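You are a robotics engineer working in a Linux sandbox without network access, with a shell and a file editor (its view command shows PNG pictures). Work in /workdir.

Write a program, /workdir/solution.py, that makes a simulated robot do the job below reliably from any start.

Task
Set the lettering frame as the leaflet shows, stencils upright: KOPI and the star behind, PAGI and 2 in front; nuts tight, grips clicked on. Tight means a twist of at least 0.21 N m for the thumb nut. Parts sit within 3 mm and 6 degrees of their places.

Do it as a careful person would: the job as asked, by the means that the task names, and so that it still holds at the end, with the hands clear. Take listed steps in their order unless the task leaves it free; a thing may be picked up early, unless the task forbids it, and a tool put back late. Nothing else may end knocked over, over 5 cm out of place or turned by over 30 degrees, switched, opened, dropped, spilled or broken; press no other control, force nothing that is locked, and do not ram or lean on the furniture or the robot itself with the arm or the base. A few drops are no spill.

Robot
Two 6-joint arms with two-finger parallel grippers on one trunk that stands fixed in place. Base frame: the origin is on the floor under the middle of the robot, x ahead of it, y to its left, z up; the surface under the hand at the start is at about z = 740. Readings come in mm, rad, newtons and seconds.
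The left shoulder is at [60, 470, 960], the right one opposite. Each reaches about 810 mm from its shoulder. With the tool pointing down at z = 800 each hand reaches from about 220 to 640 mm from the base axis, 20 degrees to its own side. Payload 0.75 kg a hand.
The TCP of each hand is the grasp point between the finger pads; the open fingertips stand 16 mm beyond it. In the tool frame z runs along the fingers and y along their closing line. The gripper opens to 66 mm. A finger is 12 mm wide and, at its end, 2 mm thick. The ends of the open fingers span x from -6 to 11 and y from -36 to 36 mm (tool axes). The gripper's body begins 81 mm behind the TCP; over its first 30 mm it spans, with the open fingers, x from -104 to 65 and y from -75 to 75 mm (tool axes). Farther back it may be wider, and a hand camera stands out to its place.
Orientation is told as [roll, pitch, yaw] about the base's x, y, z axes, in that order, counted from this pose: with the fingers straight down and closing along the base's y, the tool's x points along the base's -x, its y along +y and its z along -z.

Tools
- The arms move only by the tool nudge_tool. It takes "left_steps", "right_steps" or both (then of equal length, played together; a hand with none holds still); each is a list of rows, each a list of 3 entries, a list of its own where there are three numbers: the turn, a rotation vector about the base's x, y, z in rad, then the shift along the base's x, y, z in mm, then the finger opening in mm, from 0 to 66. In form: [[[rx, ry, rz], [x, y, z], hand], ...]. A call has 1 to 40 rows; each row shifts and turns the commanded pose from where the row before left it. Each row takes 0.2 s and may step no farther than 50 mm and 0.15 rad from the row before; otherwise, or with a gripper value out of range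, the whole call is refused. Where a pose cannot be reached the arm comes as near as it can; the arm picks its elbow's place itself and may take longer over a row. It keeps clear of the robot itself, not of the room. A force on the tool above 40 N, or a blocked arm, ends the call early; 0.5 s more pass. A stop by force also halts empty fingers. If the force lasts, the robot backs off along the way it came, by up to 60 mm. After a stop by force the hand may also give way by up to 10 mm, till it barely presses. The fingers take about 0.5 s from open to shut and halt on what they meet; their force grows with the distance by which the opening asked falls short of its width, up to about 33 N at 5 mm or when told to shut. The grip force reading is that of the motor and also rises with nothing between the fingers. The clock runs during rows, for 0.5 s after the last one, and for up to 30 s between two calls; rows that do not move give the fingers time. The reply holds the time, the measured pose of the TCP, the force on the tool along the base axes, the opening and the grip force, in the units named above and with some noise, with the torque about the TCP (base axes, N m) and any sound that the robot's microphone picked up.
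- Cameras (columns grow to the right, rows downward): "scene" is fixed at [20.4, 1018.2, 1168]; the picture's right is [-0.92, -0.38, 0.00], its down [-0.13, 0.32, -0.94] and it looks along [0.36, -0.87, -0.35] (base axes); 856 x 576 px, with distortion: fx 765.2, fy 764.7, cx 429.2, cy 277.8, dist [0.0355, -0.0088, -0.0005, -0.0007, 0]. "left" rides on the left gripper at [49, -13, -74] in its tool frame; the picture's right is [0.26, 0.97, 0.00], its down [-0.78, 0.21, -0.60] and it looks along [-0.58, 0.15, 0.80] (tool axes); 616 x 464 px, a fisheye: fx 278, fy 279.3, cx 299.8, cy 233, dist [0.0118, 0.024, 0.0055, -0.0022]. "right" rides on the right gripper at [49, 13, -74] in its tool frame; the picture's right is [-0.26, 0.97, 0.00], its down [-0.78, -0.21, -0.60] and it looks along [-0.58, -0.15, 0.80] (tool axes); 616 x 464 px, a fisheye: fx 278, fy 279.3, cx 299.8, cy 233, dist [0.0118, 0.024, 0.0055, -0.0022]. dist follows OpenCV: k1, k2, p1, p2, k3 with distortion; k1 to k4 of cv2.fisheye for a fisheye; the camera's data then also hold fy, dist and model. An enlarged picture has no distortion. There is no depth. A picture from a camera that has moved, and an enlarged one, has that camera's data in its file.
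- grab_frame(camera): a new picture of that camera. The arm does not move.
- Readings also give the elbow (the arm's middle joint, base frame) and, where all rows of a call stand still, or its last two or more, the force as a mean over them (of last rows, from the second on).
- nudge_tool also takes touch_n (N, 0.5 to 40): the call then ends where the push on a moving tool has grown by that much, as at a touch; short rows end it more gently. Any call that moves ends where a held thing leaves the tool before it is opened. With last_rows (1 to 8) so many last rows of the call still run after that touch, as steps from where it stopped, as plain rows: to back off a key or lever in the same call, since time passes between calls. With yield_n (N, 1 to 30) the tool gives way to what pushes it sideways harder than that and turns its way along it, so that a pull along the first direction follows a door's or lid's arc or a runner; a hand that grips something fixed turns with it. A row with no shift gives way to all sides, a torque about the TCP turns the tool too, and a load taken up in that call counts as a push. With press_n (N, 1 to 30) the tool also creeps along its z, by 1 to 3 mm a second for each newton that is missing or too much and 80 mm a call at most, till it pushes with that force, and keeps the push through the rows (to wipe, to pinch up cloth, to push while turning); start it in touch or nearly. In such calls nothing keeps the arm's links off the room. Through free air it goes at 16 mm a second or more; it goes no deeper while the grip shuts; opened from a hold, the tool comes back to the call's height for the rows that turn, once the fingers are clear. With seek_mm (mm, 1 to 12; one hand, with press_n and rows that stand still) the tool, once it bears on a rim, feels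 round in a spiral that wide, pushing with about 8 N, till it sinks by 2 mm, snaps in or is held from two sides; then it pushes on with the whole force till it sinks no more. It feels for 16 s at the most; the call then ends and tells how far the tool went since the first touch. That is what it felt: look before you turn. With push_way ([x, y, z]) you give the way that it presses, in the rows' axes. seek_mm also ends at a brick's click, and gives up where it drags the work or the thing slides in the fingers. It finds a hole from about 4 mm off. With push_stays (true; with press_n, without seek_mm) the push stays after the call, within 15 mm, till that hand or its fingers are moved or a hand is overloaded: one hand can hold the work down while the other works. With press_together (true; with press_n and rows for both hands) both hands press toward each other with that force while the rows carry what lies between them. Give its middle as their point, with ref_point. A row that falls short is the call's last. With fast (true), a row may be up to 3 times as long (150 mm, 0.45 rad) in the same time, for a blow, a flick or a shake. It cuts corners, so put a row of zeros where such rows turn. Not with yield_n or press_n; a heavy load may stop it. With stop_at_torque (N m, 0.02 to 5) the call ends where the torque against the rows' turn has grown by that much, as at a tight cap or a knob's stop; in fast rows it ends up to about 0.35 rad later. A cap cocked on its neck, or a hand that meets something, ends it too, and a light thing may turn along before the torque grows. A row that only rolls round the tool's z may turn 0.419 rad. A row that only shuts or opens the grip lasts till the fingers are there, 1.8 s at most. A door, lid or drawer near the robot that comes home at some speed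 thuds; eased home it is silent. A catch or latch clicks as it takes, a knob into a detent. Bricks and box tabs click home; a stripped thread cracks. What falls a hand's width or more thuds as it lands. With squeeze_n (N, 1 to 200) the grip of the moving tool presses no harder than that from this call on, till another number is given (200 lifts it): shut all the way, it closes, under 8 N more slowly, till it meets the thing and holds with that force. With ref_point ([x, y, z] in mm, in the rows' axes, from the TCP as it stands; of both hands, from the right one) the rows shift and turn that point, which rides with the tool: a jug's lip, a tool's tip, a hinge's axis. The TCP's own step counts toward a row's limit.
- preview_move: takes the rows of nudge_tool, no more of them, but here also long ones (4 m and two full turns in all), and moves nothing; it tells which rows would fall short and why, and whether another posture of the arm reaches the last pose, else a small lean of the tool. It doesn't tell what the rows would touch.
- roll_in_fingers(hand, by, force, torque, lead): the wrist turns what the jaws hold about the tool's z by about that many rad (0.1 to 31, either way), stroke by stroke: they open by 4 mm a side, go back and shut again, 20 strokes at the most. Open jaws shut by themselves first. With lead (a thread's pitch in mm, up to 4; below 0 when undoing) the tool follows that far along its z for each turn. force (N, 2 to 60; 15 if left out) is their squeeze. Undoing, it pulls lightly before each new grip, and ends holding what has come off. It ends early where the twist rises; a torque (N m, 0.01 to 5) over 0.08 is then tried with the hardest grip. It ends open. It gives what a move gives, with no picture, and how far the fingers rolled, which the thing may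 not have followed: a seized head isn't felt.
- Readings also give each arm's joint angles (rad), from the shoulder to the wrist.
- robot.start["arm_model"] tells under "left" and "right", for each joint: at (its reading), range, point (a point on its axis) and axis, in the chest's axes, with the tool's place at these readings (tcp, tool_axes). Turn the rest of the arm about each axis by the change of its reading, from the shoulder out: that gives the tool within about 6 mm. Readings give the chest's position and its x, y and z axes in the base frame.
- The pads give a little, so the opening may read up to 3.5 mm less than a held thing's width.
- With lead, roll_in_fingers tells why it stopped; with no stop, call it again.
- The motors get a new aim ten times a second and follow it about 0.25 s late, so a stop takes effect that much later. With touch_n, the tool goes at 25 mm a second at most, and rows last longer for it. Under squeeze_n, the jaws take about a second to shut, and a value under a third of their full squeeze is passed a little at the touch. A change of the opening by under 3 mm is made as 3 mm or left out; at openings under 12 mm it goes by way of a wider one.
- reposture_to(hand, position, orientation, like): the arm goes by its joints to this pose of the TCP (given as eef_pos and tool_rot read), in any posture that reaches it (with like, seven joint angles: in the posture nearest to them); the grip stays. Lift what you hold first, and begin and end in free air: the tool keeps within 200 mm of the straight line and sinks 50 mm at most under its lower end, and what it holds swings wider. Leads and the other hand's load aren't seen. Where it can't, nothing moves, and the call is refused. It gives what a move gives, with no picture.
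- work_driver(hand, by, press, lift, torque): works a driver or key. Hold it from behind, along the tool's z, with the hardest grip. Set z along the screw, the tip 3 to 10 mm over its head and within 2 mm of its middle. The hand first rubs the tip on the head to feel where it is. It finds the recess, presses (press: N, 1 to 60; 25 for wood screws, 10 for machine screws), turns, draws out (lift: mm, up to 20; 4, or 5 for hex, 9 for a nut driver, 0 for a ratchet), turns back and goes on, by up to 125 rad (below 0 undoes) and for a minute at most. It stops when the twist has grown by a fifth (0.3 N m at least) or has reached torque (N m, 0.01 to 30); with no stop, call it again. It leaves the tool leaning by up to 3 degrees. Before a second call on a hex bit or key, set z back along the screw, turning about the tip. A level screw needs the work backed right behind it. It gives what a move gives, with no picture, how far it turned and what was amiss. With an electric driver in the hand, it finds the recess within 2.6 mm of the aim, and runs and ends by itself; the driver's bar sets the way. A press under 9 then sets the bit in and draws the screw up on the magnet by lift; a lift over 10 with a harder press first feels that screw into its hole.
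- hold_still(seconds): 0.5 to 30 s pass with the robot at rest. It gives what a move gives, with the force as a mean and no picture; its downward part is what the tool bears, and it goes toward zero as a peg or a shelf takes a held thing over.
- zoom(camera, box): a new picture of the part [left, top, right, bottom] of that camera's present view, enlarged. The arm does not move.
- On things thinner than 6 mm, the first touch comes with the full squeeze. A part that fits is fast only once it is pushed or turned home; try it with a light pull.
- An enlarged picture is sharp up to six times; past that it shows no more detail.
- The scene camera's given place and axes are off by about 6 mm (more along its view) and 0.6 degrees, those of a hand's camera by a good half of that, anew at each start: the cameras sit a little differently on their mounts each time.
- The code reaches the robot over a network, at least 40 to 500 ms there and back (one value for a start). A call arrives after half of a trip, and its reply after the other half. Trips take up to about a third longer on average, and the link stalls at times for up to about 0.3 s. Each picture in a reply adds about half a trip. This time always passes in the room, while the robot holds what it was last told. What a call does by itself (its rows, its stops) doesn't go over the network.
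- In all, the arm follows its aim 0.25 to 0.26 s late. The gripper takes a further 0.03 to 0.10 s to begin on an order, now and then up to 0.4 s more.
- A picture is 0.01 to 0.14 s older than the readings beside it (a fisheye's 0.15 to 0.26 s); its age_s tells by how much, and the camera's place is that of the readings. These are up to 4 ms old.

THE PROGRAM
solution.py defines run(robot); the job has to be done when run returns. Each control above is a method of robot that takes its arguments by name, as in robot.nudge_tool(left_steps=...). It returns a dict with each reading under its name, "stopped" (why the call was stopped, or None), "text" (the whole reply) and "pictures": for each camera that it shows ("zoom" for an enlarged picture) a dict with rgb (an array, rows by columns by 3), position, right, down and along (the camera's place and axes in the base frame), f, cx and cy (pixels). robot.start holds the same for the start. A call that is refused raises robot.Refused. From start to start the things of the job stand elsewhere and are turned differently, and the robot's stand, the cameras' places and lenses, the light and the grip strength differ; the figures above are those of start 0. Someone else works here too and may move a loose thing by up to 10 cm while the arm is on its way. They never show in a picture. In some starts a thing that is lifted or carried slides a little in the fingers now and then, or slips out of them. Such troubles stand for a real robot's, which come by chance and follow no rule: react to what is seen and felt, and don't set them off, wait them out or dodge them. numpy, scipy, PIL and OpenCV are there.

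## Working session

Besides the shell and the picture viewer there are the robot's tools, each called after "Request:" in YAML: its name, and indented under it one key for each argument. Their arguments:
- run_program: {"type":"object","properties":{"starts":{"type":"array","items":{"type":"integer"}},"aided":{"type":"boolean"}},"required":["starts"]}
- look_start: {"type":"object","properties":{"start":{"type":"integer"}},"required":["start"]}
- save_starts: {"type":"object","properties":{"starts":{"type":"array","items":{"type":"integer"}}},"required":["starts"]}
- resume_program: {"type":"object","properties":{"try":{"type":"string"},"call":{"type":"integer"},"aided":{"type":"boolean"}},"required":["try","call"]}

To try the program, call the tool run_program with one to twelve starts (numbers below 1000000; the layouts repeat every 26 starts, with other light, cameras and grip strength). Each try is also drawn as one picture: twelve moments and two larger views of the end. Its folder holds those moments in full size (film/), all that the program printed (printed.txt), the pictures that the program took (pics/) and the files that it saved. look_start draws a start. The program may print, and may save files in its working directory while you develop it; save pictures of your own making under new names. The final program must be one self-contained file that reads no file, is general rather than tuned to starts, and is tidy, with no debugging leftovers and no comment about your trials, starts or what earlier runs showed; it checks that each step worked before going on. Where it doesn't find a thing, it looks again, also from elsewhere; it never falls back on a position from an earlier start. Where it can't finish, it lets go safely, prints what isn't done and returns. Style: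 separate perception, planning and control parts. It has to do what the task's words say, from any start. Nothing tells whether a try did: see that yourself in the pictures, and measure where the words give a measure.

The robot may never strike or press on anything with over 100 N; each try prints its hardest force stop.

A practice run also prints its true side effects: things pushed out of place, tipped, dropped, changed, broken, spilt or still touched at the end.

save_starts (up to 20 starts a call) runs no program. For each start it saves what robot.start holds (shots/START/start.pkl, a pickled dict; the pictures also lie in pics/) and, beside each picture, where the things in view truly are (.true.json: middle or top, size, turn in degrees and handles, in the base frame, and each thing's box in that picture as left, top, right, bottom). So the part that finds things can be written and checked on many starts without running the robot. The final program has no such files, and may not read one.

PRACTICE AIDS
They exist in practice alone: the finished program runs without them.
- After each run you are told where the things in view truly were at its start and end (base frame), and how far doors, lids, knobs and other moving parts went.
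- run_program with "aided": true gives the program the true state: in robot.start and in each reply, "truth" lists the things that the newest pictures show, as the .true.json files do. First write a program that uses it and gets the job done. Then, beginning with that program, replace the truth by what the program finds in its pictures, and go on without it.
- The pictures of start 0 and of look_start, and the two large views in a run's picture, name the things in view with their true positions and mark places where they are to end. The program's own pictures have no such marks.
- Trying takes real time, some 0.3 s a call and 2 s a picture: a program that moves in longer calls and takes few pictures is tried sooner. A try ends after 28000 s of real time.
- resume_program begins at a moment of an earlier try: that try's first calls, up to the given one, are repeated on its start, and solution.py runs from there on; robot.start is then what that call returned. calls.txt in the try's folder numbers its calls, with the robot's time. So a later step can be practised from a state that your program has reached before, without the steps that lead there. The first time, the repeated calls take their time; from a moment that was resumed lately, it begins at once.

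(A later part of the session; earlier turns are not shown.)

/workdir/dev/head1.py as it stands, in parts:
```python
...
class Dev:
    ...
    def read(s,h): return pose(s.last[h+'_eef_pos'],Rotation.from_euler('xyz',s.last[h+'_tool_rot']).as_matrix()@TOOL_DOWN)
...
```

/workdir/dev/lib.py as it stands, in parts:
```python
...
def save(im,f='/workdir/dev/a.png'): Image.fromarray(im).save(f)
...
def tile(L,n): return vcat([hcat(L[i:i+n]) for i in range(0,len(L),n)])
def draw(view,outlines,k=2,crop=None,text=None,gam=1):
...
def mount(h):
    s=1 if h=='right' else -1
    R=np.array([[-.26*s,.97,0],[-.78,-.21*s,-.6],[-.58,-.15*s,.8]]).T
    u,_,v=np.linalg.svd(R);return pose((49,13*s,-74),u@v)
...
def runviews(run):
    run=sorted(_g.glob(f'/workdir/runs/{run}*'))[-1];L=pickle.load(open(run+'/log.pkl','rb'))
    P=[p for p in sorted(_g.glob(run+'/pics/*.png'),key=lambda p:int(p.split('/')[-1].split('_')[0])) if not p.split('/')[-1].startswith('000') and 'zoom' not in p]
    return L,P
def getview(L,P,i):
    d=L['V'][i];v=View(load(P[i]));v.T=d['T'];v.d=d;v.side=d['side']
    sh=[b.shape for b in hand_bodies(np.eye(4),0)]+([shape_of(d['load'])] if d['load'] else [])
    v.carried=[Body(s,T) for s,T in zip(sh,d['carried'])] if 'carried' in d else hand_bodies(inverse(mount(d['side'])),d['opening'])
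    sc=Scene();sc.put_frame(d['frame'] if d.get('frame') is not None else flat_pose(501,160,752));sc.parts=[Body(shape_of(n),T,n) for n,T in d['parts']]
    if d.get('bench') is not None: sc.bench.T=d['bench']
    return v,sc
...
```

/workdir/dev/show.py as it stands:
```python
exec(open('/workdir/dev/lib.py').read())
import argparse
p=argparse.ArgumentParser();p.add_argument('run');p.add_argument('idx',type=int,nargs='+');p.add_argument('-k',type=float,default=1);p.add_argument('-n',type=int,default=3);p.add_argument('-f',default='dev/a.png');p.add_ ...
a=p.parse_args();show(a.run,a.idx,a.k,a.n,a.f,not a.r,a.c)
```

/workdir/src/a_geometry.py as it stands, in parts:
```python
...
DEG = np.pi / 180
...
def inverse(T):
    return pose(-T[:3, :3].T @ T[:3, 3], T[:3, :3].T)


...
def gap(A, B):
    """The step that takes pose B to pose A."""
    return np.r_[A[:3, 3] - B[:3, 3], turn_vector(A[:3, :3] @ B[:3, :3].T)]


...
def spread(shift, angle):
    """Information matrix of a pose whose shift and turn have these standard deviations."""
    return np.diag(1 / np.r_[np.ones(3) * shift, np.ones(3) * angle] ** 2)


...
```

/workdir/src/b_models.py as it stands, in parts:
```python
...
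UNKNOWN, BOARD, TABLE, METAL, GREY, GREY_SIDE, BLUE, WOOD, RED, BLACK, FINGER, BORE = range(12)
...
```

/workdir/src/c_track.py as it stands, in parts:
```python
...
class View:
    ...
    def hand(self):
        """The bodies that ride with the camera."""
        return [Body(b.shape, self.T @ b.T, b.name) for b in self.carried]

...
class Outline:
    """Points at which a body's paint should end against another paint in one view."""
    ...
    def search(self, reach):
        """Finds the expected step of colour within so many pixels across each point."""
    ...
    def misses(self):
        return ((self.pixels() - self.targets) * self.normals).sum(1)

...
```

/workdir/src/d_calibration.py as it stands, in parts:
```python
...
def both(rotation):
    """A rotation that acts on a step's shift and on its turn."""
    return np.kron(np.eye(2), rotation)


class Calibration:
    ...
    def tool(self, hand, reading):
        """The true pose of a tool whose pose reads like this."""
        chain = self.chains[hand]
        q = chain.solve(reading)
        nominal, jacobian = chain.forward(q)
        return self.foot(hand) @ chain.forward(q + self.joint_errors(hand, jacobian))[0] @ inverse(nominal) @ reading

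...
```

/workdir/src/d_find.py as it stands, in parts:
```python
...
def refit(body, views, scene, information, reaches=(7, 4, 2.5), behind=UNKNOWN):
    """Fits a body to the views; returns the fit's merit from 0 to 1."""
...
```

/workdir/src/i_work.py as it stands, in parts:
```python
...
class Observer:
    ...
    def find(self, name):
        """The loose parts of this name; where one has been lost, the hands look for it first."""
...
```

```bash
cd /workdir && for s in 28 51 39 35 36; do echo -n "$s: "; awk '/  post/{if(n)printf "%d ",n; n=0} /  tap/{n++} END{print n}' runs/031_start$s/said.txt; done;  awk '/CHECKPOINT s5/{f=1} /CHECKPOINT s6/{f=0} f' runs/031_start39/said.txt | grep -v '^  \[' | cut -c1-130 | awk '/stroke/{n++; if(n%4!=1) next} /  tap|  seen|  miss|  grip|  post/{next} {print}' | head -70
```

```text
28: 2 2 16 2 3 2 2
51: 2 4 2 2 2 2
39: 2 2 2 2
35: 2 2 2 5 2 2
36: 2 4 2 2 3 2
CHECKPOINT s5 t 857.7
pick nut [422.7 266.9 761.3] left 27.5 [-139  -27    2] skew 0 cost 4.6 last True t 857.7
  FELL SHORT [-0.3 -1.2  7.5  0.  -0.1 13. ]
  nut turned [ 0.9  0.2 -0.1] [ 5.7 -3.1  3.4] felt [-1.8 -0.3  1.4]
swing left 35 45
  stroke  30  15 w28.3 h47.09 miss [1.1 0.6 0.1] felt [-1.7 -0.3] F [-17.   10.6  10.3] Mz 0.05 t 901.4
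  stroke  -1  45 w26.9 h46.47 miss [1.6 0.8 0.5] felt [-0.4 -0.8] F [-15.5   8.7   8.7] Mz 0.06 t 939.4
  stroke  -0  45 w26.9 h45.84 miss [ 2.4  0.7 -0.2] felt [ 1.9 -1.4] F [-13.8   8.9   7.3] Mz 0.04 t 972.0
  stroke  -0  45 w26.7 h45.22 miss [3.4 1.7 1. ] felt [ 4. -2.] F [-14.5   8.5   7.2] Mz 0.05 t 1009.9
  SURPRISE [-0.  -0.9 -1.8  0.1  0.5 -0.3]
  stroke   0  44 w26.7 h44.59 miss [ 4.4  3.8 -0.2] felt [ 4.  -3.6] F [-15.6  10.6   9.1] Mz 0.05 t 1046.2
  stroke  -0  45 w26.6 h43.97 miss [7.1 6.7 0.2] felt [ 4. -4.] F [-12.9   9.7   7.3] Mz 0.11 t 1079.8
TROUBLE set_nut the fingers did not close on the nut t 1087.7
  nut seen [73.  77.8 78.8 22.2 77.8 76.3] [-2.4  1.   1.  -0.2 -0.8 -9.2] view 126 slide [  5.3 -19.3  10.3]
swing left 40 45
  stroke   0  45 w26.9 h43.46 miss [-0.1 -2.3  1.4] felt [-0.2 -1.8] F [-17.3  10.2   9.9] Mz 0.06 t 1131.2
  stroke  -0  46 w26.7 h42.84 miss [2.5 0.7 0.1] felt [-0.8 -3.5] F [-15.7   9.7   8.8] Mz 0.03 t 1165.2
  stroke  -1  45 w26.7 h42.21 miss [1.8 1.3 0.8] felt [ 2.8 -4. ] F [-16.5  10.3   9. ] Mz 0.05 t 1197.4
  stroke  -1  46 w26.7 h41.59 miss [3.5 2.6 1.1] felt [ 4. -4.] F [-15.5   8.9   7.9] Mz 0.08 t 1233.3
  stroke  -0  45 w26.7 h40.96 miss [4.8 4.3 1.8] felt [ 4. -4.] F [-16.8  10.8   8.2] Mz 0.06 t 1265.0
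TROUBLE set_nut the fingers did not close on the nut t 1291.2
  nut seen [72.5 84.1 72.2 83.6 18.1 23.2] [-0.7 -0.3  0.4 -0.3 -0.6 20. ] view 131 slide [ 12.6 -35.3  15.7]
swing left 50 45
  stroke   0  46 w28.5 h40.47 miss [ 2.2 -3.8  1.7] felt [ 3.  -2.8] F [-15.8   8.7   9.9] Mz 0.11 t 1325.5
  nut seen [80.7 83.4 81.4 74.6 17.5 18.8] [-1.1 -0.1  0.4 -0.5 -0.7 13.5] view 134 slide [ 15.  -40.3  17.7]
pick nut [359.8  67.4 759.6] left 27.5 [49 -5  0] skew 0 cost 3.0 last True t 1357.4
  nut turned [-0.   0.2 -0.1] [-9.6  5.7 11.9] felt [-1.2 -2.3  2.4]
swing left 0 180
  stroke  -0 180 w26.7 h45.93 miss [0.1 0.4 0.4] felt [-0.4 -1.8] F [-7.5  4.6  9.2] Mz 0.00 t 1421.7
  stroke  -0 181 w26.7 h43.43 miss [ 1.  -1.3 -2.1] felt [-0.6 -2.2] F [-0.7  0.3  6.4] Mz 0.01 t 1487.4
  stroke  -0 180 w26.7 h40.93 miss [ 0.8 -0.9  0.1] felt [-1.2 -2.7] F [-3.9  1.6 10. ] Mz 0.07 t 1555.2
  nut seen [81.6 47.3 81.3 46.4 14.3 29.2] [-1.6 -0.2  2.  -0.1 -0.5  0. ] view 138 slide [ 13.3 -44.   18.7]
pick nut [ 308.9 -246.5  748.5] right 27.5 [39 -3 -2] skew 0 cost 7.3 last False t 1589.6
TROUBLE set_nut the part is not where it was t 1598.2
  found [('nut', [495, -45, 767], 138)] of ['nut']
pick nut [341.  184.7 754.5] left 27.5 [-7 32  3] skew 0 cost 8.7 last False t 1614.6
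  place [402.  199.  762.5] [-150  -39    0] hover miss [-0.6 -0.6  0.5] end miss [-0.1 -0.9 -0.4] [-5.5  5.3  9.2]
TROUBLE set_nut the part did not stay where it was put t 1640.8
  gone grip [380.7 410.4 767.2] 0.21
  found [('grip', [387, 411, 765], 83)] of ['grip']
  found [('nut', [346, 229, 751], 9)] of ['nut']
pick nut [345.7 229.1 751.1] left 27.5 [3 2 1] skew 0 cost 3.0 last True t 1653.6
  nut turned [-0.1 -0.  -0.2] [-17.8   4.6   9.5] felt [-1.  -1.2  2. ]
swing left 0 180
  stroke  -0 180 w26.7 h45.99 miss [ 0.7 -0.5 -0.4] felt [-1.2 -0.9] F [-4.8  0.8  5.7] Mz 0.07 t 1711.0
  stroke  -0 180 w26.7 h43.49 miss [-0.2  0.9  0.4] felt [-0.1 -1. ] F [-8.3  2.   7.6] Mz 0.07 t 1782.5
  stroke  -1 180 w26.7 h40.99 miss [ 0.1 -0.1  0.2] felt [ 0.7 -1.3] F [-1.2 -0.3  9.5] Mz 0.04 t 2021.3
  nut seen [84.7 49.2 84.3 48.5 15.7  8.5] [-1.8 -0.3  1.1 -0.4 -0.8 -0.2] view 152 slide [ 13.7 -43.8  18.6]
TROUBLE set_nut no grip reaches t 2054.1
TROUBLE set_nut no grip reaches t 2057.2
TROUBLE set_nut no grip reaches t 2059.2
  gone nut [495.4 -44.9 767.5] 0.28
  found [('nut', [397, 194, 761], 1)] of ['nut']
pick nut [397.2 194.1 760.8] left 27.5 [-105  -29    0] skew 0 cost 3.9 last True t 2109.1
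  FELL SHORT [-3.  -3.2  7.3 -0.3 -0.5 30.9]
  nut turned [ 1.3 -0.6  0.2] [-0.5  1.1  2.9] felt [0.5 0.3 1.2]
swing left 30 90
  stroke  -0  90 w28.5 h46.61 miss [0.3 0.4 2.2] felt [ 0.8 -1.2] F [-11.2   7.7   5. ] Mz 0.05 t 2176.7
  stroke  -0  90 w26.9 h45.36 miss [1.1 1.1 0.6] felt [ 1.5 -2.4] F [-13.9   9.6   5.7] Mz 0.06 t 2227.5
  stroke  -1  91 w26.9 h44.11 miss [ 1.3  0.3 -1.2] felt [ 2.7 -3.2] F [-11.7   8.1   3.7] Mz 0.06 t 2289.0
  stroke  -1  90 w26.9 h42.86 miss [ 0.8 -0.8  1.5] felt [ 4.  -3.9] F [-11.9   8.2   5.6] Mz 0.07 t 2342.4
  stroke  -1  91 w26.9 h41.61 miss [1.4 0.3 0.7] felt [ 4. -4.] F [-13.3  10.5   5.4] Mz 0.11 t 2393.3
  stroke  -1  90 w26.9 h40.36 miss [3.1 0.4 1.6] felt [ 4. -4.] F [-12.8   9.6   6.4] Mz 0.07 t 2447.1
  nut seen [85.6 47.6 85.5 47.6 20.5 15.4] [-2.  -0.7  0.5 -0.3 -0.1 -1.8] view 173 slide [ 14.7 -46.3  21.1]
DONE the nuts
```

```bash
cd /workdir && for s in 28 51 35 36; do echo "== $s"; awk '/CHECKPOINT s6/{f=1} /CHECKPOINT s7/{f=0} f' runs/031_start$s/said.txt | grep 'TIGHT\|swing\|BLOCK\|FELL\|stopped:' | sed 's/  TIGHTENED//; s/swing left//' | tr '\n' ' '| cut -c1-900; echo; done; awk '/CHECKPOINT s6/{f=1} /CHECKPOINT s7/{f=0} f' runs/031_start35/said.txt | cut -c1-90 | head -60
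```

```text
== 28
 30 90  0.35 by 120 slips 1 t 1728.1  0 180  0.42 by 141 slips 1 t 1961.1  0 180  0.36 by 130 slips 1 t 2007.9  0 180  0.35 by 111 slips 1 t 2053.2  30 90  0.34 by 0 slips 1 t 2074.3  0 180  0.32 by 10 slips 1 t 2104.7  0 180  0.33 by 1 slips 1 t 2126.4  0 180  0.34 by 2 slips 1 t 2149.0 

== 51
 40 45  0.31 by 36 slips 4 t 2501.4  0 180  0.34 by 142 slips 1 t 2558.3  5 180  0.32 by 133 slips 1 t 2602.7  25 90  0.33 by 126 slips 1 t 2655.3  45 45  0.37 by 0 slips 1 t 2671.7  0 180  0.34 by 6 slips 1 t 2695.0  10 135  0.34 by 2 slips 1 t 2712.1  25 90  0.32 by 2 slips 1 t 2732.7 

== 35
swing right 30 90   BLOCKED [ 5.8  0.7 12.3  1.2 -0.9 -1.1] swing right 30 90   BLOCKED [ 4.8  1.1 12.4  0.9 -0.8 -0.9] swing right 30 90  0.37 by 154 slips 1 t 1871.0  0 180  0.33 by 84 slips 1 t 1947.8  5 180  0.43 by 230 slips 2 t 2029.1 swing right 0 180  0.37 by 61 slips 1 t 2063.5 swing right 30 90  0.34 by 4 slips 2 t 2107.3  0 180  0.35 by 10 slips 1 t 2136.5  5 180  0.42 by 1 slips 1 t 2156.3 swing right 0 180  0.38 by 6 slips 1 t 2180.3 

== 36
 35 90  0.38 by 162 slips 2 t 1939.6  0 180  0.32 by 100 slips 1 t 2009.8  0 180  0.34 by 0 slips 1 t 2081.4  15 135  0.33 by 137 slips 1 t 2144.9  35 90  0.40 by 2 slips 1 t 2163.9  0 180  0.36 by 53 slips 1 t 2205.9  0 180  0.32 by 0 slips 1 t 2233.1  15 135  0.34 by 1 slips 1 t 2253.6  35 90  0.49 by 2 slips 1 t 2274.6  0 180  0.33 by 5 slips 1 t 2297.0  0 180  0.33 by 5 slips 1 t 2322.1  15 135  0.45 by 2 slips 1 t 2343.7 

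CHECKPOINT s6 t 1681.1
swing right 30 90
  BLOCKED [ 5.8  0.7 12.3  1.2 -0.9 -1.1]
TROUBLE tighten the hand was stopped t 1748.9
swing right 30 90
  BLOCKED [ 4.8  1.1 12.4  0.9 -0.8 -0.9]
TROUBLE tighten the hand was stopped t 1819.5
swing right 30 90
    12 h40.19 tw -0.05 w27.1 [ 0.5  0.3 -0.1] 
    26 h40.14 tw -0.03 w26.9 [ 1.6 -0.1  0.1] 
    40 h40.09 tw -0.04 w26.9 [ 2.4 -0.8 -0.1] 
    54 h40.04 tw 0.01 w26.9 [ 3.2 -1.5 -0.4] 
    68 h39.99 tw 0.03 w26.9 [ 3.6 -2.5 -0.5] 
    82 h39.94 tw 0.06 w26.9 [ 3.8 -3.7 -0.6] 
    96 h39.89 tw 0.10 w26.9 [ 4.  -4.6 -0.8] 
    10 h39.88 tw 0.09 w26.9 [0.8 0.3 0. ] 
    24 h39.83 tw 0.10 w26.9 [ 1.4  0.1 -0.2] 
    38 h39.78 tw 0.11 w26.9 [ 1.6 -0.3 -0.3] 
    52 h39.74 tw 0.19 w26.9 [ 2.2 -0.6 -0.5] 
    56 h39.72 tw -0.04 w27.1 [ 2.4 -0.7 -0.5] 
    70 h39.68 tw 0.14 w27.1 [ 2.9 -0.9 -0.7] 
    74 h39.66 tw 0.37 w27.1 [ 3.1 -1.1 -0.9] 
  TIGHTENED 0.37 by 154 slips 1 t 1871.0
  nut seen [75.4 61.6 73.3 55.2 14.6 17.4] [ 0.4  0.1  0.1 -0.  -0.4  2.9] view 115 slide 
swing left 0 180
    34 h40.19 tw 0.16 w26.6 [ 0.1 -0.  -0.1] 
    38 h40.18 tw 0.08 w26.6 [ 0.   0.  -0.1] 
    52 h40.13 tw 0.17 w26.6 [-0.2  0.3 -0.2] 
    56 h40.11 tw 0.18 w26.6 [-0.2  0.3 -0.2] 
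    60 h40.10 tw 0.18 w26.6 [-0.3  0.3 -0.3] 
    64 h40.09 tw 0.16 w26.6 [-0.3  0.4 -0.3] 
    68 h40.07 tw 0.17 w26.6 [-0.2  0.5 -0.2] 
    72 h40.06 tw 0.17 w26.6 [-0.3  0.6 -0.3] 
    76 h40.04 tw 0.18 w26.6 [-0.3  0.6 -0.4] 
    80 h40.03 tw 0.21 w26.6 [-0.2  0.7 -0.4] 
    84 h40.02 tw 0.22 w26.6 [-0.5  0.6 -0.5] 
    88 h40.00 tw 0.25 w26.6 [-0.5  0.7 -0.5] 
    92 h39.99 tw 0.24 w26.6 [-0.5  0.7 -0.5] 
    96 h39.98 tw 0.26 w26.6 [-0.5  0.8 -0.5] 
   100 h39.96 tw 0.31 w26.6 [-0.3  0.9 -0.6] 
   104 h39.95 tw 0.28 w26.9 [-0.3  0.9 -0.6] 
   108 h39.94 tw 0.32 w26.9 [-0.2  1.1 -0.7] 
   112 h39.92 tw 0.31 w26.9 [-0.1  1.1 -0.7] 
   116 h39.91 tw 0.33 w26.9 [-0.2  0.9 -0.4] 
  TIGHTENED 0.33 by 84 slips 1 t 1947.8
  nut seen [83.4 50.5 83.7 53.2 10.4 28.3] [-2.2  0.   2.6 -0.2 -0.3  1.4] view 117 slide 
swing left 5 180
    33 h40.19 tw 0.05 w26.6 [ 0.3 -0.2 -0.1] 
    47 h40.14 tw -0.07 w26.6 [ 0.6 -1.2 -0.1] 
    61 h40.09 tw -0.03 w26.6 [ 0.7 -2.2 -0. ] 
    75 h40.04 tw -0.05 w26.6 [ 0.3 -3.  -0.3] 
    89 h40.00 tw -0.03 w26.6 [ 0.2 -4.  -0.5] 
   103 h39.95 tw -0.06 w26.6 [-0.7 -4.7 -0.7] 
   117 h39.90 tw -0.06 w26.6 [-1.2 -5.5 -0.6] 
   131 h39.85 tw -0.04 w26.6 [-2.1 -5.8 -0.8] 
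   145 h39.80 tw -0.02 w26.6 [-2.9 -6.1 -0.8] 
   159 h39.75 tw -0.04 w26.6 [-4.1 -6.1 -0.8] gave
    29 h39.73 tw -0.06 w26.6 [ 0.3 -0.2 -0.2] 
    43 h39.69 tw -0.07 w26.6 [ 0.4 -0.7  0.3] 
    57 h39.64 tw -0.03 w26.6 [ 0.6 -1.1 -0. ] 
```

```bash
cd /workdir && grep 'dragged\|  frame' runs/031_start33/said.txt; awk '/CHECKPOINT s2/{f=1} f' runs/031_start33/said.txt | grep -v '^  \[\|  sign\|  miss\|  seen 0.[5-9]' | cut -c1-140 | head -64
```

```text
  dragged [-13.5 -12.7  -0.    0.    0.   -0.9] [14.1 -5.5 -4.9] 30.0
  dragged [-5.2 -8.2 -0.   0.   0.  -2.1] [ 9.1  0.9 -3. ] 30.0
  dragged [-5.2 -7.  -0.  -0.   0.  -1.9] [-1.1 15.   6.4] 30.0
  dragged [-5.1 -6.9 -0.  -0.   0.  -1.8] [ 2.  13.7  8.6] 30.0
  frame [8.7 9.1 0.  0.  0.  1.6]
  dragged [-8.2 -7.2 -0.   0.   0.  -1.9] [ 9.3 -5.1 -0.6] 30.0
  dragged [-7.8 -7.  -0.   0.   0.  -1.8] [13.6 -5.  -3.7] 30.0
  dragged [-5.3 -7.5 -0.   0.   0.  -1.2] [12.1 -2.2 -4.2] 30.0
  dragged [ 3.5  2.5 -0.  -0.   0.  -0.1] [-0.4 10.1 -0.1] 30.0
  frame [-2.3 -1.5  0.   0.   0.   1. ]
CHECKPOINT s2 t 376.7
pick * [ 677.3 -291.2  759.9] right 52 [18 15  0] skew 0 cost 10.3 last False t 376.7
  grip 0.8 [0.  0.  0.4] [-0.2  0.3  0.1] view 64 False 0.96 48 [-0.3  0.  -0.1]
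  place [398. -92. 760.] [68 16  0] hover miss [-0.8 -0.6 -2.6] end miss [0.7 0.9 0. ] [-4.2 -4.3  4.8]
  lies 0.85 [0.1 1.2 0. ]
pick * [398.1 -90.8 760. ] left 40 [158 -23   0] skew 0 cost 4.8 last True t 411.9
  seen 0.44 [0. 0. 0.] view 66
TROUBLE set_stencil the part is not where it was t 424.0
  found [('*', [398, -91, 760], 0)] of ['*']
pick * [398.1 -91.2 760. ] left 40 [-22  22  -1] skew 0 cost 5.2 last True t 444.1
  grip 0.58 [-1.3  0.9 -2.1] [-1.   0.8  0.5] view 71 True 0.97 95 [-1.1 -1.4 -1.8]
  place [531.2  19.1 768. ] [ 6 24 -2] hover miss [-0.4  0.4 -2.3] end miss [ 1.7 -2.   6.9] [-2.3  2.6 11. ]
  seated * 0.54 [-1.7 -0.4 -0.7] [0.  1.9 1.2] slide [-50.7  -5.3   0.9] view 72
pick I [ 487.7 -233.6  760.1] right 40 [5 0 0] skew 0 cost 8.3 last False t 476.1
  grip 0.84 [0.4 0.  0. ] [ 0.3  0.2 -0.1] view 74 True 0.86 56 [0.3 0.2 0.3]
  place [398. -92. 760.] [68  0  0] hover miss [-0.3  0.  -0.6] end miss [-0.2 -0.2 -0.1] [-1.7 -1.   6.9]
  lies 0.85 [-0.3 -0.5  0.1]
pick I [397.7 -92.5 760.1] left 52 [158 -31   0] skew 0 cost 4.5 last True t 508.1
  grip 0.55 [-0.1  1.3 -0.5] [-0.2 -3.2 -0.2] view 77 True 0.88 127 [2.6 0.8 1.3]
  place [525.4  63.9 768. ] [ 96 -34   0] hover miss [ 0.6  0.8 -3. ] end miss [0.1 0.4 5.2] [-8.9  6.5 13.9]
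  seated I 0.77 [-0.2 -0.8 -1.5] [-0.4  0.2  0. ] slide [-55.9  -7.5   1.3] view 78
pick P [ 403.2 -152.7  759.9] left 52 [ 95 -37   0] skew 0 cost 6.1 last True t 548.6
  grip 0.45 [0. 0. 0.] [0. 0. 0.] view 80 True 0.8 119 [0.2 0.1 0.5]
  place [517.8 106.5 771. ] [ 96 -38   0] hover miss [-0.   1.  -0.7] end miss [ 1.6 -0.1  0. ] [-5.7  3.2  5.5]
  seated P 0.75 [-0.8 -0.8 -0.6] [-0.6  0.3  0.2] slide [-55.8  -8.2   1.3] view 81
pick O [ 415.9 -295.9  760.7] right 40 [ 5 -1  1] skew 0 cost 8.2 last False t 572.4
  grip 0.76 [-0.4  0.1  0.5] [ 0.3  0.1 -0.2] view 83 False 0.61 27 [-0.1 -0.  -0.2]
  place [389. -84. 760.] [67  0  0] hover miss [-0.3  0.8  0.6] end miss [-0.1  0.9 -0. ] [0.7 0.5 5.2]
  lies 0.85 [-1.6  0.3 -0.8]
pick O [387.4 -83.7 759.2] left 52 [158 -23   0] skew 0 cost 4.0 last True t 596.5
  grip 0.63 [0.3 1.  0.1] [-0.9  0.3 -1. ] view 86 True 0.83 105 [0.2 0.  0.1]
  place [513.6 150.9 768. ] [ 96 -23  -2] hover miss [ 0.5  0.7 -0.3] end miss [1.4 1.  3.8] [-4.9  3.7 10.6]
  seated O 0.87 [ 1.9 -1.1  0.7] [ 0.1 -5.4 -2.5] slide [-55.6  -7.2   2. ] view 87
  nudged [-1. -0. -0.] 15.6 [3.4 1.4 1.9] [11.1 -5.9  0.3]
TROUBLE set_stencil the part is not where it was put t 666.2
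  found [] of ['O']
  found [('O', [521, 151, 766], 14)] of ['O']
TROUBLE set_stencil the part is not where it was put t 702.9
  found [('O', [521, 151, 766], 14)] of ['O']
TROUBLE set_stencil the part is not where it was put t 721.6
  found [('O', [520, 152, 766], 14)] of ['O']
TROUBLE set_stencil the part is not where it was put t 787.8
  found [('O', [521, 151, 766], 14)] of ['O']
  seated O 0.52 [ 1.7 -0.2  0.3] [-0.9  0.6 -5. ] slide [-52.9  -6.9   1.6] view 122
  nudged [-1. -0. -0.] 14.0 [ 1.3 -0.1 -0.7] [ 9.5 -5.1 -2.6]
TROUBLE set_stencil the part is not where it was put t 826.8
  found [] of ['O']
  found [] of ['O']
  found [] of ['O']
  found [('O', [520, 152, 766], 14)] of ['O']
  seated O 0.5 [-2.2  0.2  0.2] [ 0.6 -3.6 -4.6] slide [-53.1  -6.4   1.5] view 132
  nudged [1. 0. 0.] 17.1 [-5.9 -4.6  2.2] [-18.2  10.1   9. ]
TROUBLE set_stencil the part is not where it was put t 946.0
  found [('O', [524, 152, 766], 16)] of ['O']
TROUBLE set_stencil no grip reaches t 957.0
pick K [ 574.9 -209.8  759.9] right 40 [-175   -8    0] skew 0 cost 8.7 last False t 957.0
  grip 0.78 [0.2 0.  3.7] [ 0.4 -0.5  0.4] view 140 True 1.0 62 [ 0.2 -0.  -0.1]
  place [ 410. -109.  760.] [135  -8   0] hover miss [ 0.5 -0.7 -0.7] end miss [ 0.6  0.2 -0.2] [0.9 2.  4. ]
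  lies 0.83 [ 0.6  0.3 -0.7]
pick K [ 410.6 -108.7  759.3] left 40 [-45  24   1] skew 0 cost 4.8 last True t 993.1
  grip 0.56 [ 0.1  1.  -2.3] [-0.9  1.1 -0.5] view 143 True 0.72 36 [-0.4 -0.1 -0.2]
  place [511.2 195.6 768. ] [ 5 24 -1] hover miss [-1.1  0.3 -1.9] end miss [ 1.5 -1.1  6.2] [-14.    8.6  17.2]
  seated K 0.53 [ 1.5 -1.5  0.9] [-2.4 -0.4 -4.6] slide [-51.7  -7.3   1.4] view 145
  nudged [0. 1. 0.] 10.5 [-0.6 -7.5  3.1] [ 6.6 -5.  -0.6]
```

```bash
cd /workdir && python3 dev/show.py 031_start33 86 87 88 89 71 80 -n 3 -k 1.6 -c 170 50 440 290
```

```text
(no output)
```

View /workdir/dev/a.png

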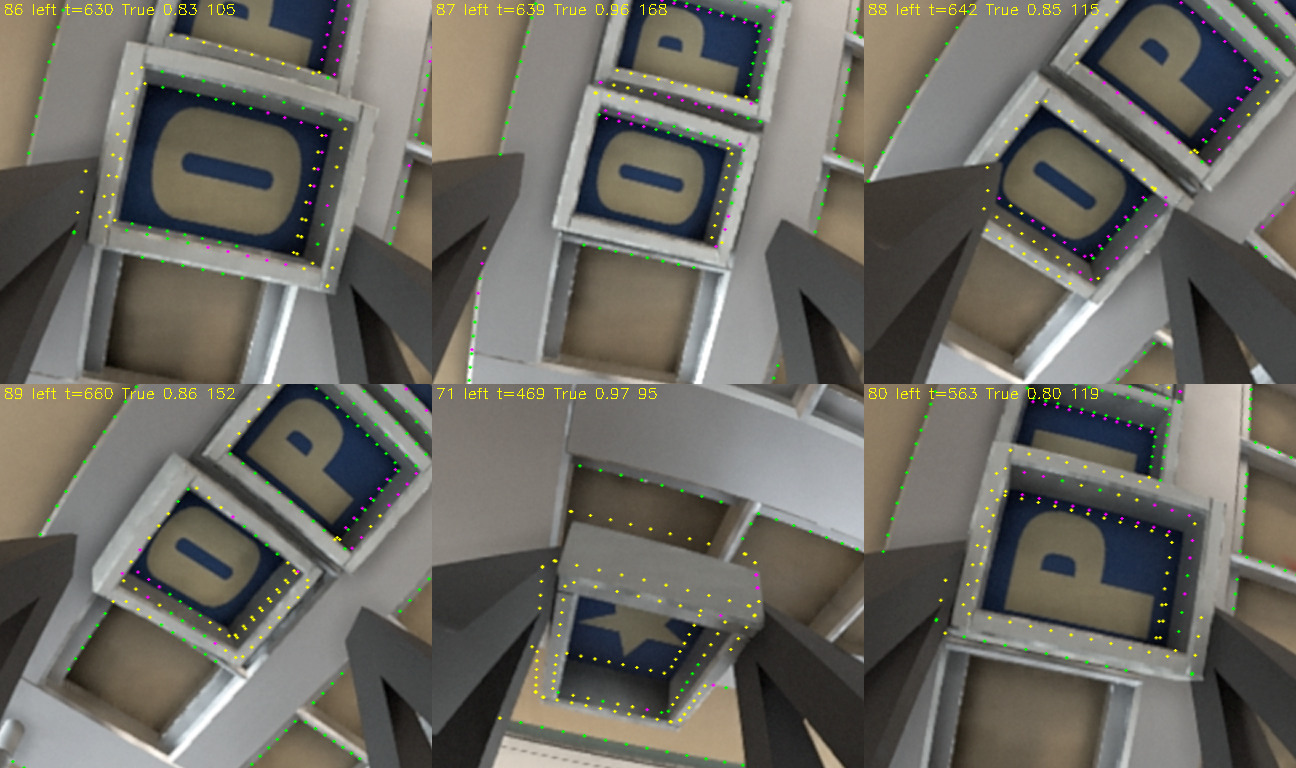

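```bash
cd /workdir && cat > dev/places.py <<'E'
import sys,re,glob
for run in sys.argv[1:]:
  for d in sorted(glob.glob(f'/workdir/runs/{run}*')):
    try: L=open(d+'/said.txt').read().split('\n')
    except: continue
    print('==',d.split('/')[-1]);w=g=p=None
    for l in L:
        if l.startswith('pick'): m=re.search(r'pick (\S+) .*\] (left|right) (\S+)',l);w=(m[1],m[2][0],m[3]);p=None
        elif l.startswith('  grip'): g=l[7:l.index('view')]
        elif l.startswith('  place'): p=re.sub(r' +',' ',l[l.index(']')-5:].replace('hover miss','h').replace('end miss','e'))
        elif p and (l.startswith('  seated') or 'where it was put' in l and 'stay' not in l):
            print(*w,re.sub(r' +',' ',g),p[:p.rindex('[')],'|',re.sub(r' +',' ',l[11:l.find('slide')])[:42]);p=None
E
python3 dev/places.py 031_start28 031_start51 031_start35 031_start36
```

```text
== 031_start28
* l 40 0.75 [0.3 0. 0.6] [-0.9 1.9 -0.4]  768. ] [-180 -13 -1] h [-0.7 -0.1 -1. ] e [ 0.9 -1.8 3.6]  | 0.83 [-0. 0.2 -0.6] [-0. 0.3 0.5] 
I l 52 0.72 [0.7 0.1 0.5] [-0.9 1.5 -0.4]  771. ] [ 90 -36 -1] h [ 0.2 0.2 -1.1] e [ 0.9 -0.3 -1.7]  | 0.86 [ 0.2 -0.3 -1.1] [-0.5 -0.2 0.2] 
P l 52 0.67 [-1.5 0. 1.1] [-0.2 -0.9 -0.1]  768. ] [ 90 -16 0] h [-0.3 -0.5 -1.1] e [-0.4 0.4 -1.4]  | 0.85 [-0. -0.2 -0.3] [-0.1 0.4 0.1] 
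O l 52 0.61 [-0.4 -0. 0.1] [-0.3 1.5 -0.1]  768. ] [89 -6 0] h [ 1. -0.5 -0.1] e [-0.4 0.1 -1.5]  | 0.75 [-0.1 0.2 0.3] [-0.7 0.1 -0.2] 
K l 52 0.65 [ 0.1 -0. 0.4] [-0.5 1.6 0. ]  768. ] [90 -6 0] h [ 0.8 -0.3 1. ] e [ 0.4 0.2 -1.5]  | 0.79 [ 0.6 0.4 -0.2] [-0.6 0.8 -0.1] 
2 l 52 0.8 [-0.5 0.1 0.3] [-0.5 2. 0. ]  768. ] [ 90 -28 0] h [-0.7 0.3 0.6] e [ 0.1 -0.2 -0.4]  | 0.85 [-0.3 -0.7 -1.4] [ 0.1 0.3 -0.1] 
I r 52 0.76 [-0.3 -0. -0.4] [-0.2 1.3 0.6]  768. ] [90 31 0] h [0.4 0.2 1.3] e [-0.4 -0.2 0.5]  | 0.72 [-0.2 0.3 0. ] [ 0.1 -0.6 -0.2] 
G l 52 0.59 [-1.2 -0.1 0.5] [ 0.1 -2. 0.4]  768. ] [90 -9 0] h [-1. -0.2 -0.4] e [-0.2 0.9 -0.9]  | 0.83 [-0.9 0.6 -0.7] [0.8 0.4 0.2] 
A l 52 0.69 [-0.3 0. 0.1] [-0.1 1.3 -0.1]  768. ] [90 -6 0] h [ 0.2 0.5 -0.7] e [-0.5 0.4 -0.2]  | 0.87 [-0.8 0.8 -1.1] [ 0.9 0.4 -0.1] 
P l 52 0.64 [ 0.3 -0. 0.5] [-0.3 1.9 -0.3]  768. ] [89 -6 0] h [-0.1 1. -0.4] e [ 0. -0.4 -1.6]  | 0.78 [-0.1 0. -0.6] [ 0.7 0.3 -0.7] 
== 031_start51
* l 40 0.84 [ 0.6 -0.4 5.5] [ 0.6 1.3 -2.1]  768. ] [178 -21 0] h [-0.1 0.4 -2.8] e [0.4 0.2 1.4]  | 0.85 [ 0.6 -0.2 -1.5] [ 0.2 -0.4 -0.4] 
I l 40 0.77 [1. 0.2 0.5] [ 0.1 1.4 -1. ]  774. ] [179 -36 0] h [-0.4 0.8 -0.6] e [ 1.2 -1.1 0.3]  | 0.86 [ 0.9 -1. -1.5] [ 0.7 -0.6 -0.1] 
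P l 52 0.53 [0.1 0.2 0.2] [-0.3 -1.5 0.3]  768. ] [-90 13 0] h [-0.9 0.7 -1.5] e [0.9 0.1 2.9]  | 0.71 [-0.2 -0.3 -0.5] [-0.8 -0.1 0.2] 
O l 52 0.71 [-1.3 0.2 1.2] [-0.2 1. -0.6]   768.] [-90 46 0] h [ 0.4 -0.5 0.8] e [-0. 1.3 -1. ]  | 0.7 [-0.9 1.1 1.1] [ 1.3 -0.1 0.5] 
K l 52 0.64 [0.3 0.1 0.6] [0.1 1.7 0. ]  768. ] [89 -6 0] h [-0.8 -0.7 -1.2] e [-0.7 -0.4 -0.8]  | 0.85 [-0.9 1.2 -1. ] [ 1.1 -0.5 0. ] 
2 l 52 0.62 [-0.5 -0. -0.4] [-0.8 1.9 -0.1]  768. ] [90 -6 -1] h [ 0.7 0.5 -0.1] e [-0.6 1. 2.6]  | 0.83 [-1.1 1. -0.5] [ 1. -0.5 -0.1] 
I l 52 0.6 [ 0.2 -0. -0. ] [ 0.4 2.9 -0. ]  768. ] [89 -5 1] h [ 0.2 0.4 -0.9] e [-0.3 -0.1 -0.6]  | 0.79 [-0.8 0.1 -0.3] [ 0.6 0.2 -0.1] 
G l 52 0.57 [0.9 0.1 0.6] [-0.4 -1.1 -0.2]  768. ] [90 -9 0] h [-0.8 0.6 0.6] e [0.7 0.1 2.3]  | 0.81 [-0.1 0.4 -1.1] [ 0.5 -0.2 0. ] 
A l 52 0.65 [ 0.1 -0. 0. ] [-0.3 2.1 -0.2]  768. ] [89 -6 0] h [ 1.1 -0.2 1.1] e [-1. -0.6 -0.3]  | 0.85 [-0.6 0.4 -0.2] [ 0.8 -0.1 -0.3] 
P l 52 0.61 [0.1 0. 0.1] [0.2 1.1 0.2]  768. ] [89 -6 0] h [-0.6 0.7 -0.5] e [0.6 0.7 2.4]  | 0.84 [-0. -0.3 -0.3] [ 0.9 -0.3 0.4] 
== 031_start35
I r 40 0.53 [-0.8 0.1 0.2] [-0.3 1.3 0.6]  768. ] [ 1 39 0] h [-0.1 0.7 -1.5] e [-0.8 1.6 2.7]  | 0.76 [-1.5 -0.2 0.3] [0.2 0.4 1.2] 
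* r 52 0.6 [-0.7 -0. 1.3] [ 0.2 2.9 -0.4]  768. ] [90 26 0] h [-0.3 0.4 -1.4] e [-1.1 1.1 2.4]  | 0.7 [-0.9 2. 2.7] [ 7. 0.5 -0.4] 
P l 52 0.56 [-0.2 0.1 -1.1] [-0.3 -0.8 -0.5]  768. ] [-91 15 0] h [ 0. 1. -1.5] e [0.3 0.5 1.3]  | 0.71 [-0.4 0.8 0.4] [ 0.3 -0.4 0.6] 
O l 52 0.82 [-1.1 0.4 -0.3] [0.7 0. 0.3]  768. ] [ 90 -15 0] h [0. 0.3 0.1] e [ 1.7 -1. 2.6]  | 0.86 [ 0.2 0.8 -0.8] [ 0.4 -0.4 0.1] 
K l 52 0.63 [ 1. 0.2 -0.6] [-0.3 -0.8 -0.4]  768. ] [-91 7 0] h [0.5 0.6 0. ] e [ 0.6 -0.2 1.3]  | 0.69 [ 0.2 -0.4 -0.6] [-1.6 0. 0.5] 
I r 52 0.77 [ 0.2 -0.1 -1.1] [ 0.5 -1.3 -0.1]  768. ] [-90 -24 0] h [-0.3 -0.1 -1.9] e [-0.1 -0.2 1.4]  | 0.82 [-0.1 -0.7 -1.4] [ 1.5 -0.4 -0.2] 
2 r 52 0.59 [1.2 0.5 0.7] [-0.1 0.7 -0.2]  768. ] [-90 -7 0] h [0.7 1. 0.7] e [0.2 1.3 0.5]  | 0.78 [-0.9 -0.4 -1.4] [-0.9 -1.4 0.2] 
G l 52 0.6 [-0.6 0.3 -0.6] [-0.9 0.9 -0.2]  768. ] [90 -7 -1] h [ 0.7 -0. 0.1] e [ 2.9 -1.4 3.2]  | 0.83 [2.4 0.6 1.3] [ 1.3 -5.2 -0.8] 
G l 52 0.6 [ 1. -0. -1.3] [-0.2 3.1 -0.1]  768. ] [90 -5 -1] h [ 0.3 -0. -0.1] e [ 1.1 -0.8 2. ]  | 0.73 [-0.1 0.5 -1. ] [ 1.5 -0.5 -0. ] 
A l 52 0.63 [-0.2 0.3 -0. ] [-0.5 1.6 -0.5]  768. ] [89 -7 -1] h [-0.7 -0.3 -1.8] e [ 2.4 -2.3 3.2]  | 0.86 [1.9 0.8 1.2] [ 1. -5.1 -0.8] 
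P l 52 0.62 [-0.9 0.4 0.5] [ 0.7 -1.2 0.5]  768. ] [-90 -9 1] h [ 0.2 0.2 -0.6] e [ 0.5 -0.7 -0.8]  | 0.88 [ 0.6 0.1 -0.8] [-0.6 -0.6 0.2] 
== 031_start36
* l 40 0.69 [-1.2 0.3 1.3] [-0.2 -0.6 0.1]  768. ] [-180 -16 0] h [ 0.7 0.1 -0.7] e [-1.4 0.5 -1.6]  | 0.85 [-1. 0. -1.2] [ 0.3 0.3 -0.1] 
I l 52 0.77 [-0.7 0. 0.4] [0.8 1. 0.3]  768. ] [ 90 -36 0] h [-0.7 0.2 -0.8] e [ 1.3 -0.2 1.9]  | 0.81 [-0.1 -0.4 -1.5] [ 0.1 -0.4 0.5] 
P l 52 0.66 [-1. 0.2 1. ] [ 1. -1.6 0.1]  768. ] [90 -9 1] h [ 0. 0.9 -0.8] e [0.6 0.4 1.5]  | 0.84 [-0.4 1. -1.6] [ 0.3 -0.2 0.2] 
O l 52 0.64 [-0.8 -0.1 0.9] [-1. -2.1 -0.5]  771. ] [ 90 -47 -1] h [ 0.5 -0.4 -0.4] e [ 0.5 0.4 -1.9]  | 0.77 [-0.4 -0.9 -1.6] [-0.8 -1.1 0.1] 
K l 52 0.6 [-1.3 -0. 0.1] [ 0.1 1.8 -0.4]  768. ] [89 -6 0] h [ 0.1 -0.6 -0.2] e [ 1.1 -0.7 2. ]  | 0.76 [ 0.4 -0.2 -0.8] [-0.1 0.3 -0. ] 
2 l 52 0.72 [-0.3 0.3 1.2] [0.2 1.6 0.1]  768. ] [ 90 -29 0] h [ 0.8 0.3 -0.6] e [ 0.1 -0.7 0.9]  | 0.79 [-0.3 -0.4 -1.7] [-0.2 -0.8 0.1] 
I l 52 0.6 [-0.4 0. -0.2] [-0.3 1.9 -0.5]  768. ] [89 -6 0] h [-0.3 -0.7 -1.1] e [ 0.3 -1.1 2.1]  | 0.76 [-0.9 0.6 -1.4] [ 1.6 -0.8 0.6] 
G l 52 0.64 [ 0. -0.2 -0.2] [-0.3 1.5 0.1]  768. ] [90 -6 0] h [-0.6 0.8 -1.5] e [-0.2 0.2 -0.7]  | 0.69 [-0.3 0.7 -1.2] [ 1.7 -0.7 -0. ] 
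A l 52 0.63 [-0.5 -0.1 -0.1] [0.3 2. 0. ]  768. ] [90 -5 1] h [-0.7 0.2 -1. ] e [-1.1 0.6 -1. ]  | 0.74 [-0.9 0.5 -0.5] [0.9 0.2 0.2] 
P l 52 0.65 [ 0.1 -0.1 -0.2] [-0. 0.6 0.1]  768. ] [90 1 0] h [ 0.2 -0. -0.4] e [-0.2 0.2 -0.7]  | 0.7 [-0.4 1. -1.6] [ 1.8 -0.4 -0.3] 
```

```bash
cd /workdir && cat > dev/gripfit.py <<'E'
exec(open('/workdir/dev/lib.py').read())
ims=[];C={}
for a in sys.argv[1:]:
    r,i=a.split(':');r=r if '_' in r else '031_start'+r
    if r not in C: C[r]=runviews(r)
    L,P=C[r];v,sc=getview(L,P,int(i))
    h=v.hand[-1];v.carried=v.carried[:-1];tool=v.hand[-1].T;T0=h.T.copy()
    ax=both(tool[:3,:3]);info=ax@spread((3,2,3),np.array([2,6,2])*DEG)@ax.T
    m=refit(h,[v],sc,info,(12,8,4,2.5),METAL)
    d=gap(inverse(tool)@h.T,inverse(tool)@T0);print(a,round(m,2),d*[1,1,1,57,57,57])
    O=h.outlines+[Outline(v,b,[],behind=METAL) for b in v.hand[:0]]
    ims.append(draw(v,O,1.6,(170,50,440,290),f"{a} {m:.2f}",.8))
save(tile(ims,3))
E
grep -h '  grip' runs/031_start28/said.txt | head -20 | awk '{for(i=1;i<=NF;i++) if($i=="view") printf "%s@%s ",$2,$(i+1)}'; python3 dev/gripfit.py 33:86 33:80 46:60 28:32 28:53 28:65
```

```text
0.79@15 0.75@18 0.72@21 0.67@24 0.76@27 0.61@30 0.75@33 0.65@36 0.8@39 0.76@42 0.77@45 0.59@48 0.73@51 0.69@54 0.84@57 0.64@60 0.88@63 0.89@64 0.75@67 0.74@71 33:86 0.82 [ 0.16  2.34  0.63 -0.2   0.5  -0.79]
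33:80 0.58 [ 1.15  2.53  1.13 -0.52  1.94 -0.57]
46:60 0.5 [-0.94  0.23  0.58 -0.93 -1.28 -0.16]
28:32 0.0 [0. 0. 0. 0. 0. 0.]
28:53 0.0 [0. 0. 0. 0. 0. 0.]
28:65 0.0 [0. 0. 0. 0. 0. 0.]
```

```bash
cd /workdir && python3 dev/gripfit.py 33:86 33:80 46:60 28:30 28:48 28:60
```

```text
33:86 0.82 [ 0.16  2.34  0.63 -0.2   0.5  -0.79]
33:80 0.58 [ 1.15  2.53  1.13 -0.52  1.94 -0.57]
46:60 0.5 [-0.94  0.23  0.58 -0.93 -1.28 -0.16]
28:30 0.62 [-0.38 -0.    0.14 -0.39  1.47 -0.16]
28:48 0.53 [-0.17 -0.66 -0.65  1.41 -3.54  1.52]
28:60 0.64 [ 0.29 -0.01  0.49 -0.37  1.9  -0.34]
```

View /workdir/dev/a.png

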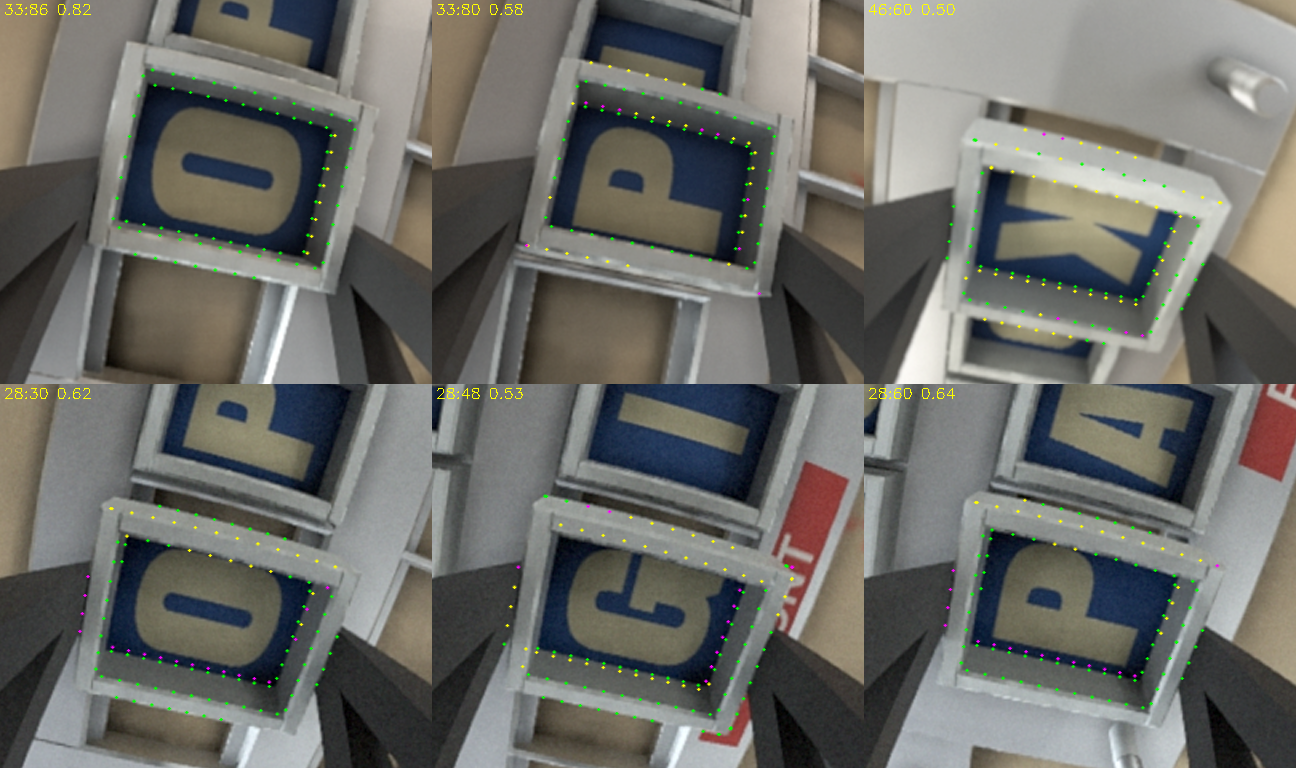

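```bash
cd /workdir && cat > dev/fingers.py <<'E'
exec(open('/workdir/dev/lib.py').read())
ims=[];C={}
for a in sys.argv[1:]:
    r,i=a.split(':');r=r if '_' in r else '031_start'+r
    if r not in C: C[r]=runviews(r)
    L,P=C[r];v,sc=getview(L,P,int(i))
    H=v.hand;M=inverse(v.carried[4].T);v.carried=[]
    O=[Outline(v,b,H,behind=METAL) for b in H[:2]]
    for o in O: o.search(12)
    print(a,gap(M,mount(v.side))*[1,1,1,57,57,57],[np.median(o.misses()).round(1) for o in O])
    ims.append(draw(v,O,1,(100,100,530,380),f"{a} {v.d['opening']}",.8))
save(tile(ims,3))
E
python3 dev/fingers.py 33:0 33:20 33:60 33:66 33:86 33:87
```

```text
33:0 [-7.05  3.37  8.63 -0.16 -0.45  0.88] [np.float64(0.0), np.float64(0.1)]
33:20 [-6.82  2.53  8.1  -0.09 -0.03  0.88] [np.float64(-1.4), np.float64(-2.5)]
33:60 [-7.08  2.99  8.06  0.11  0.01  0.98] [np.float64(-1.3), np.float64(-1.7)]
33:66 [-7.07  2.94  8.03  0.13  0.02  0.99] [np.float64(-1.0), np.float64(-8.1)]
33:86 [-6.98  2.6   7.86  0.01  0.1   0.94] [np.float64(-1.5), np.float64(-2.3)]
33:87 [-6.99  2.59  7.83  0.02  0.13  0.94] [np.float64(-1.5), np.float64(-2.6)]
```

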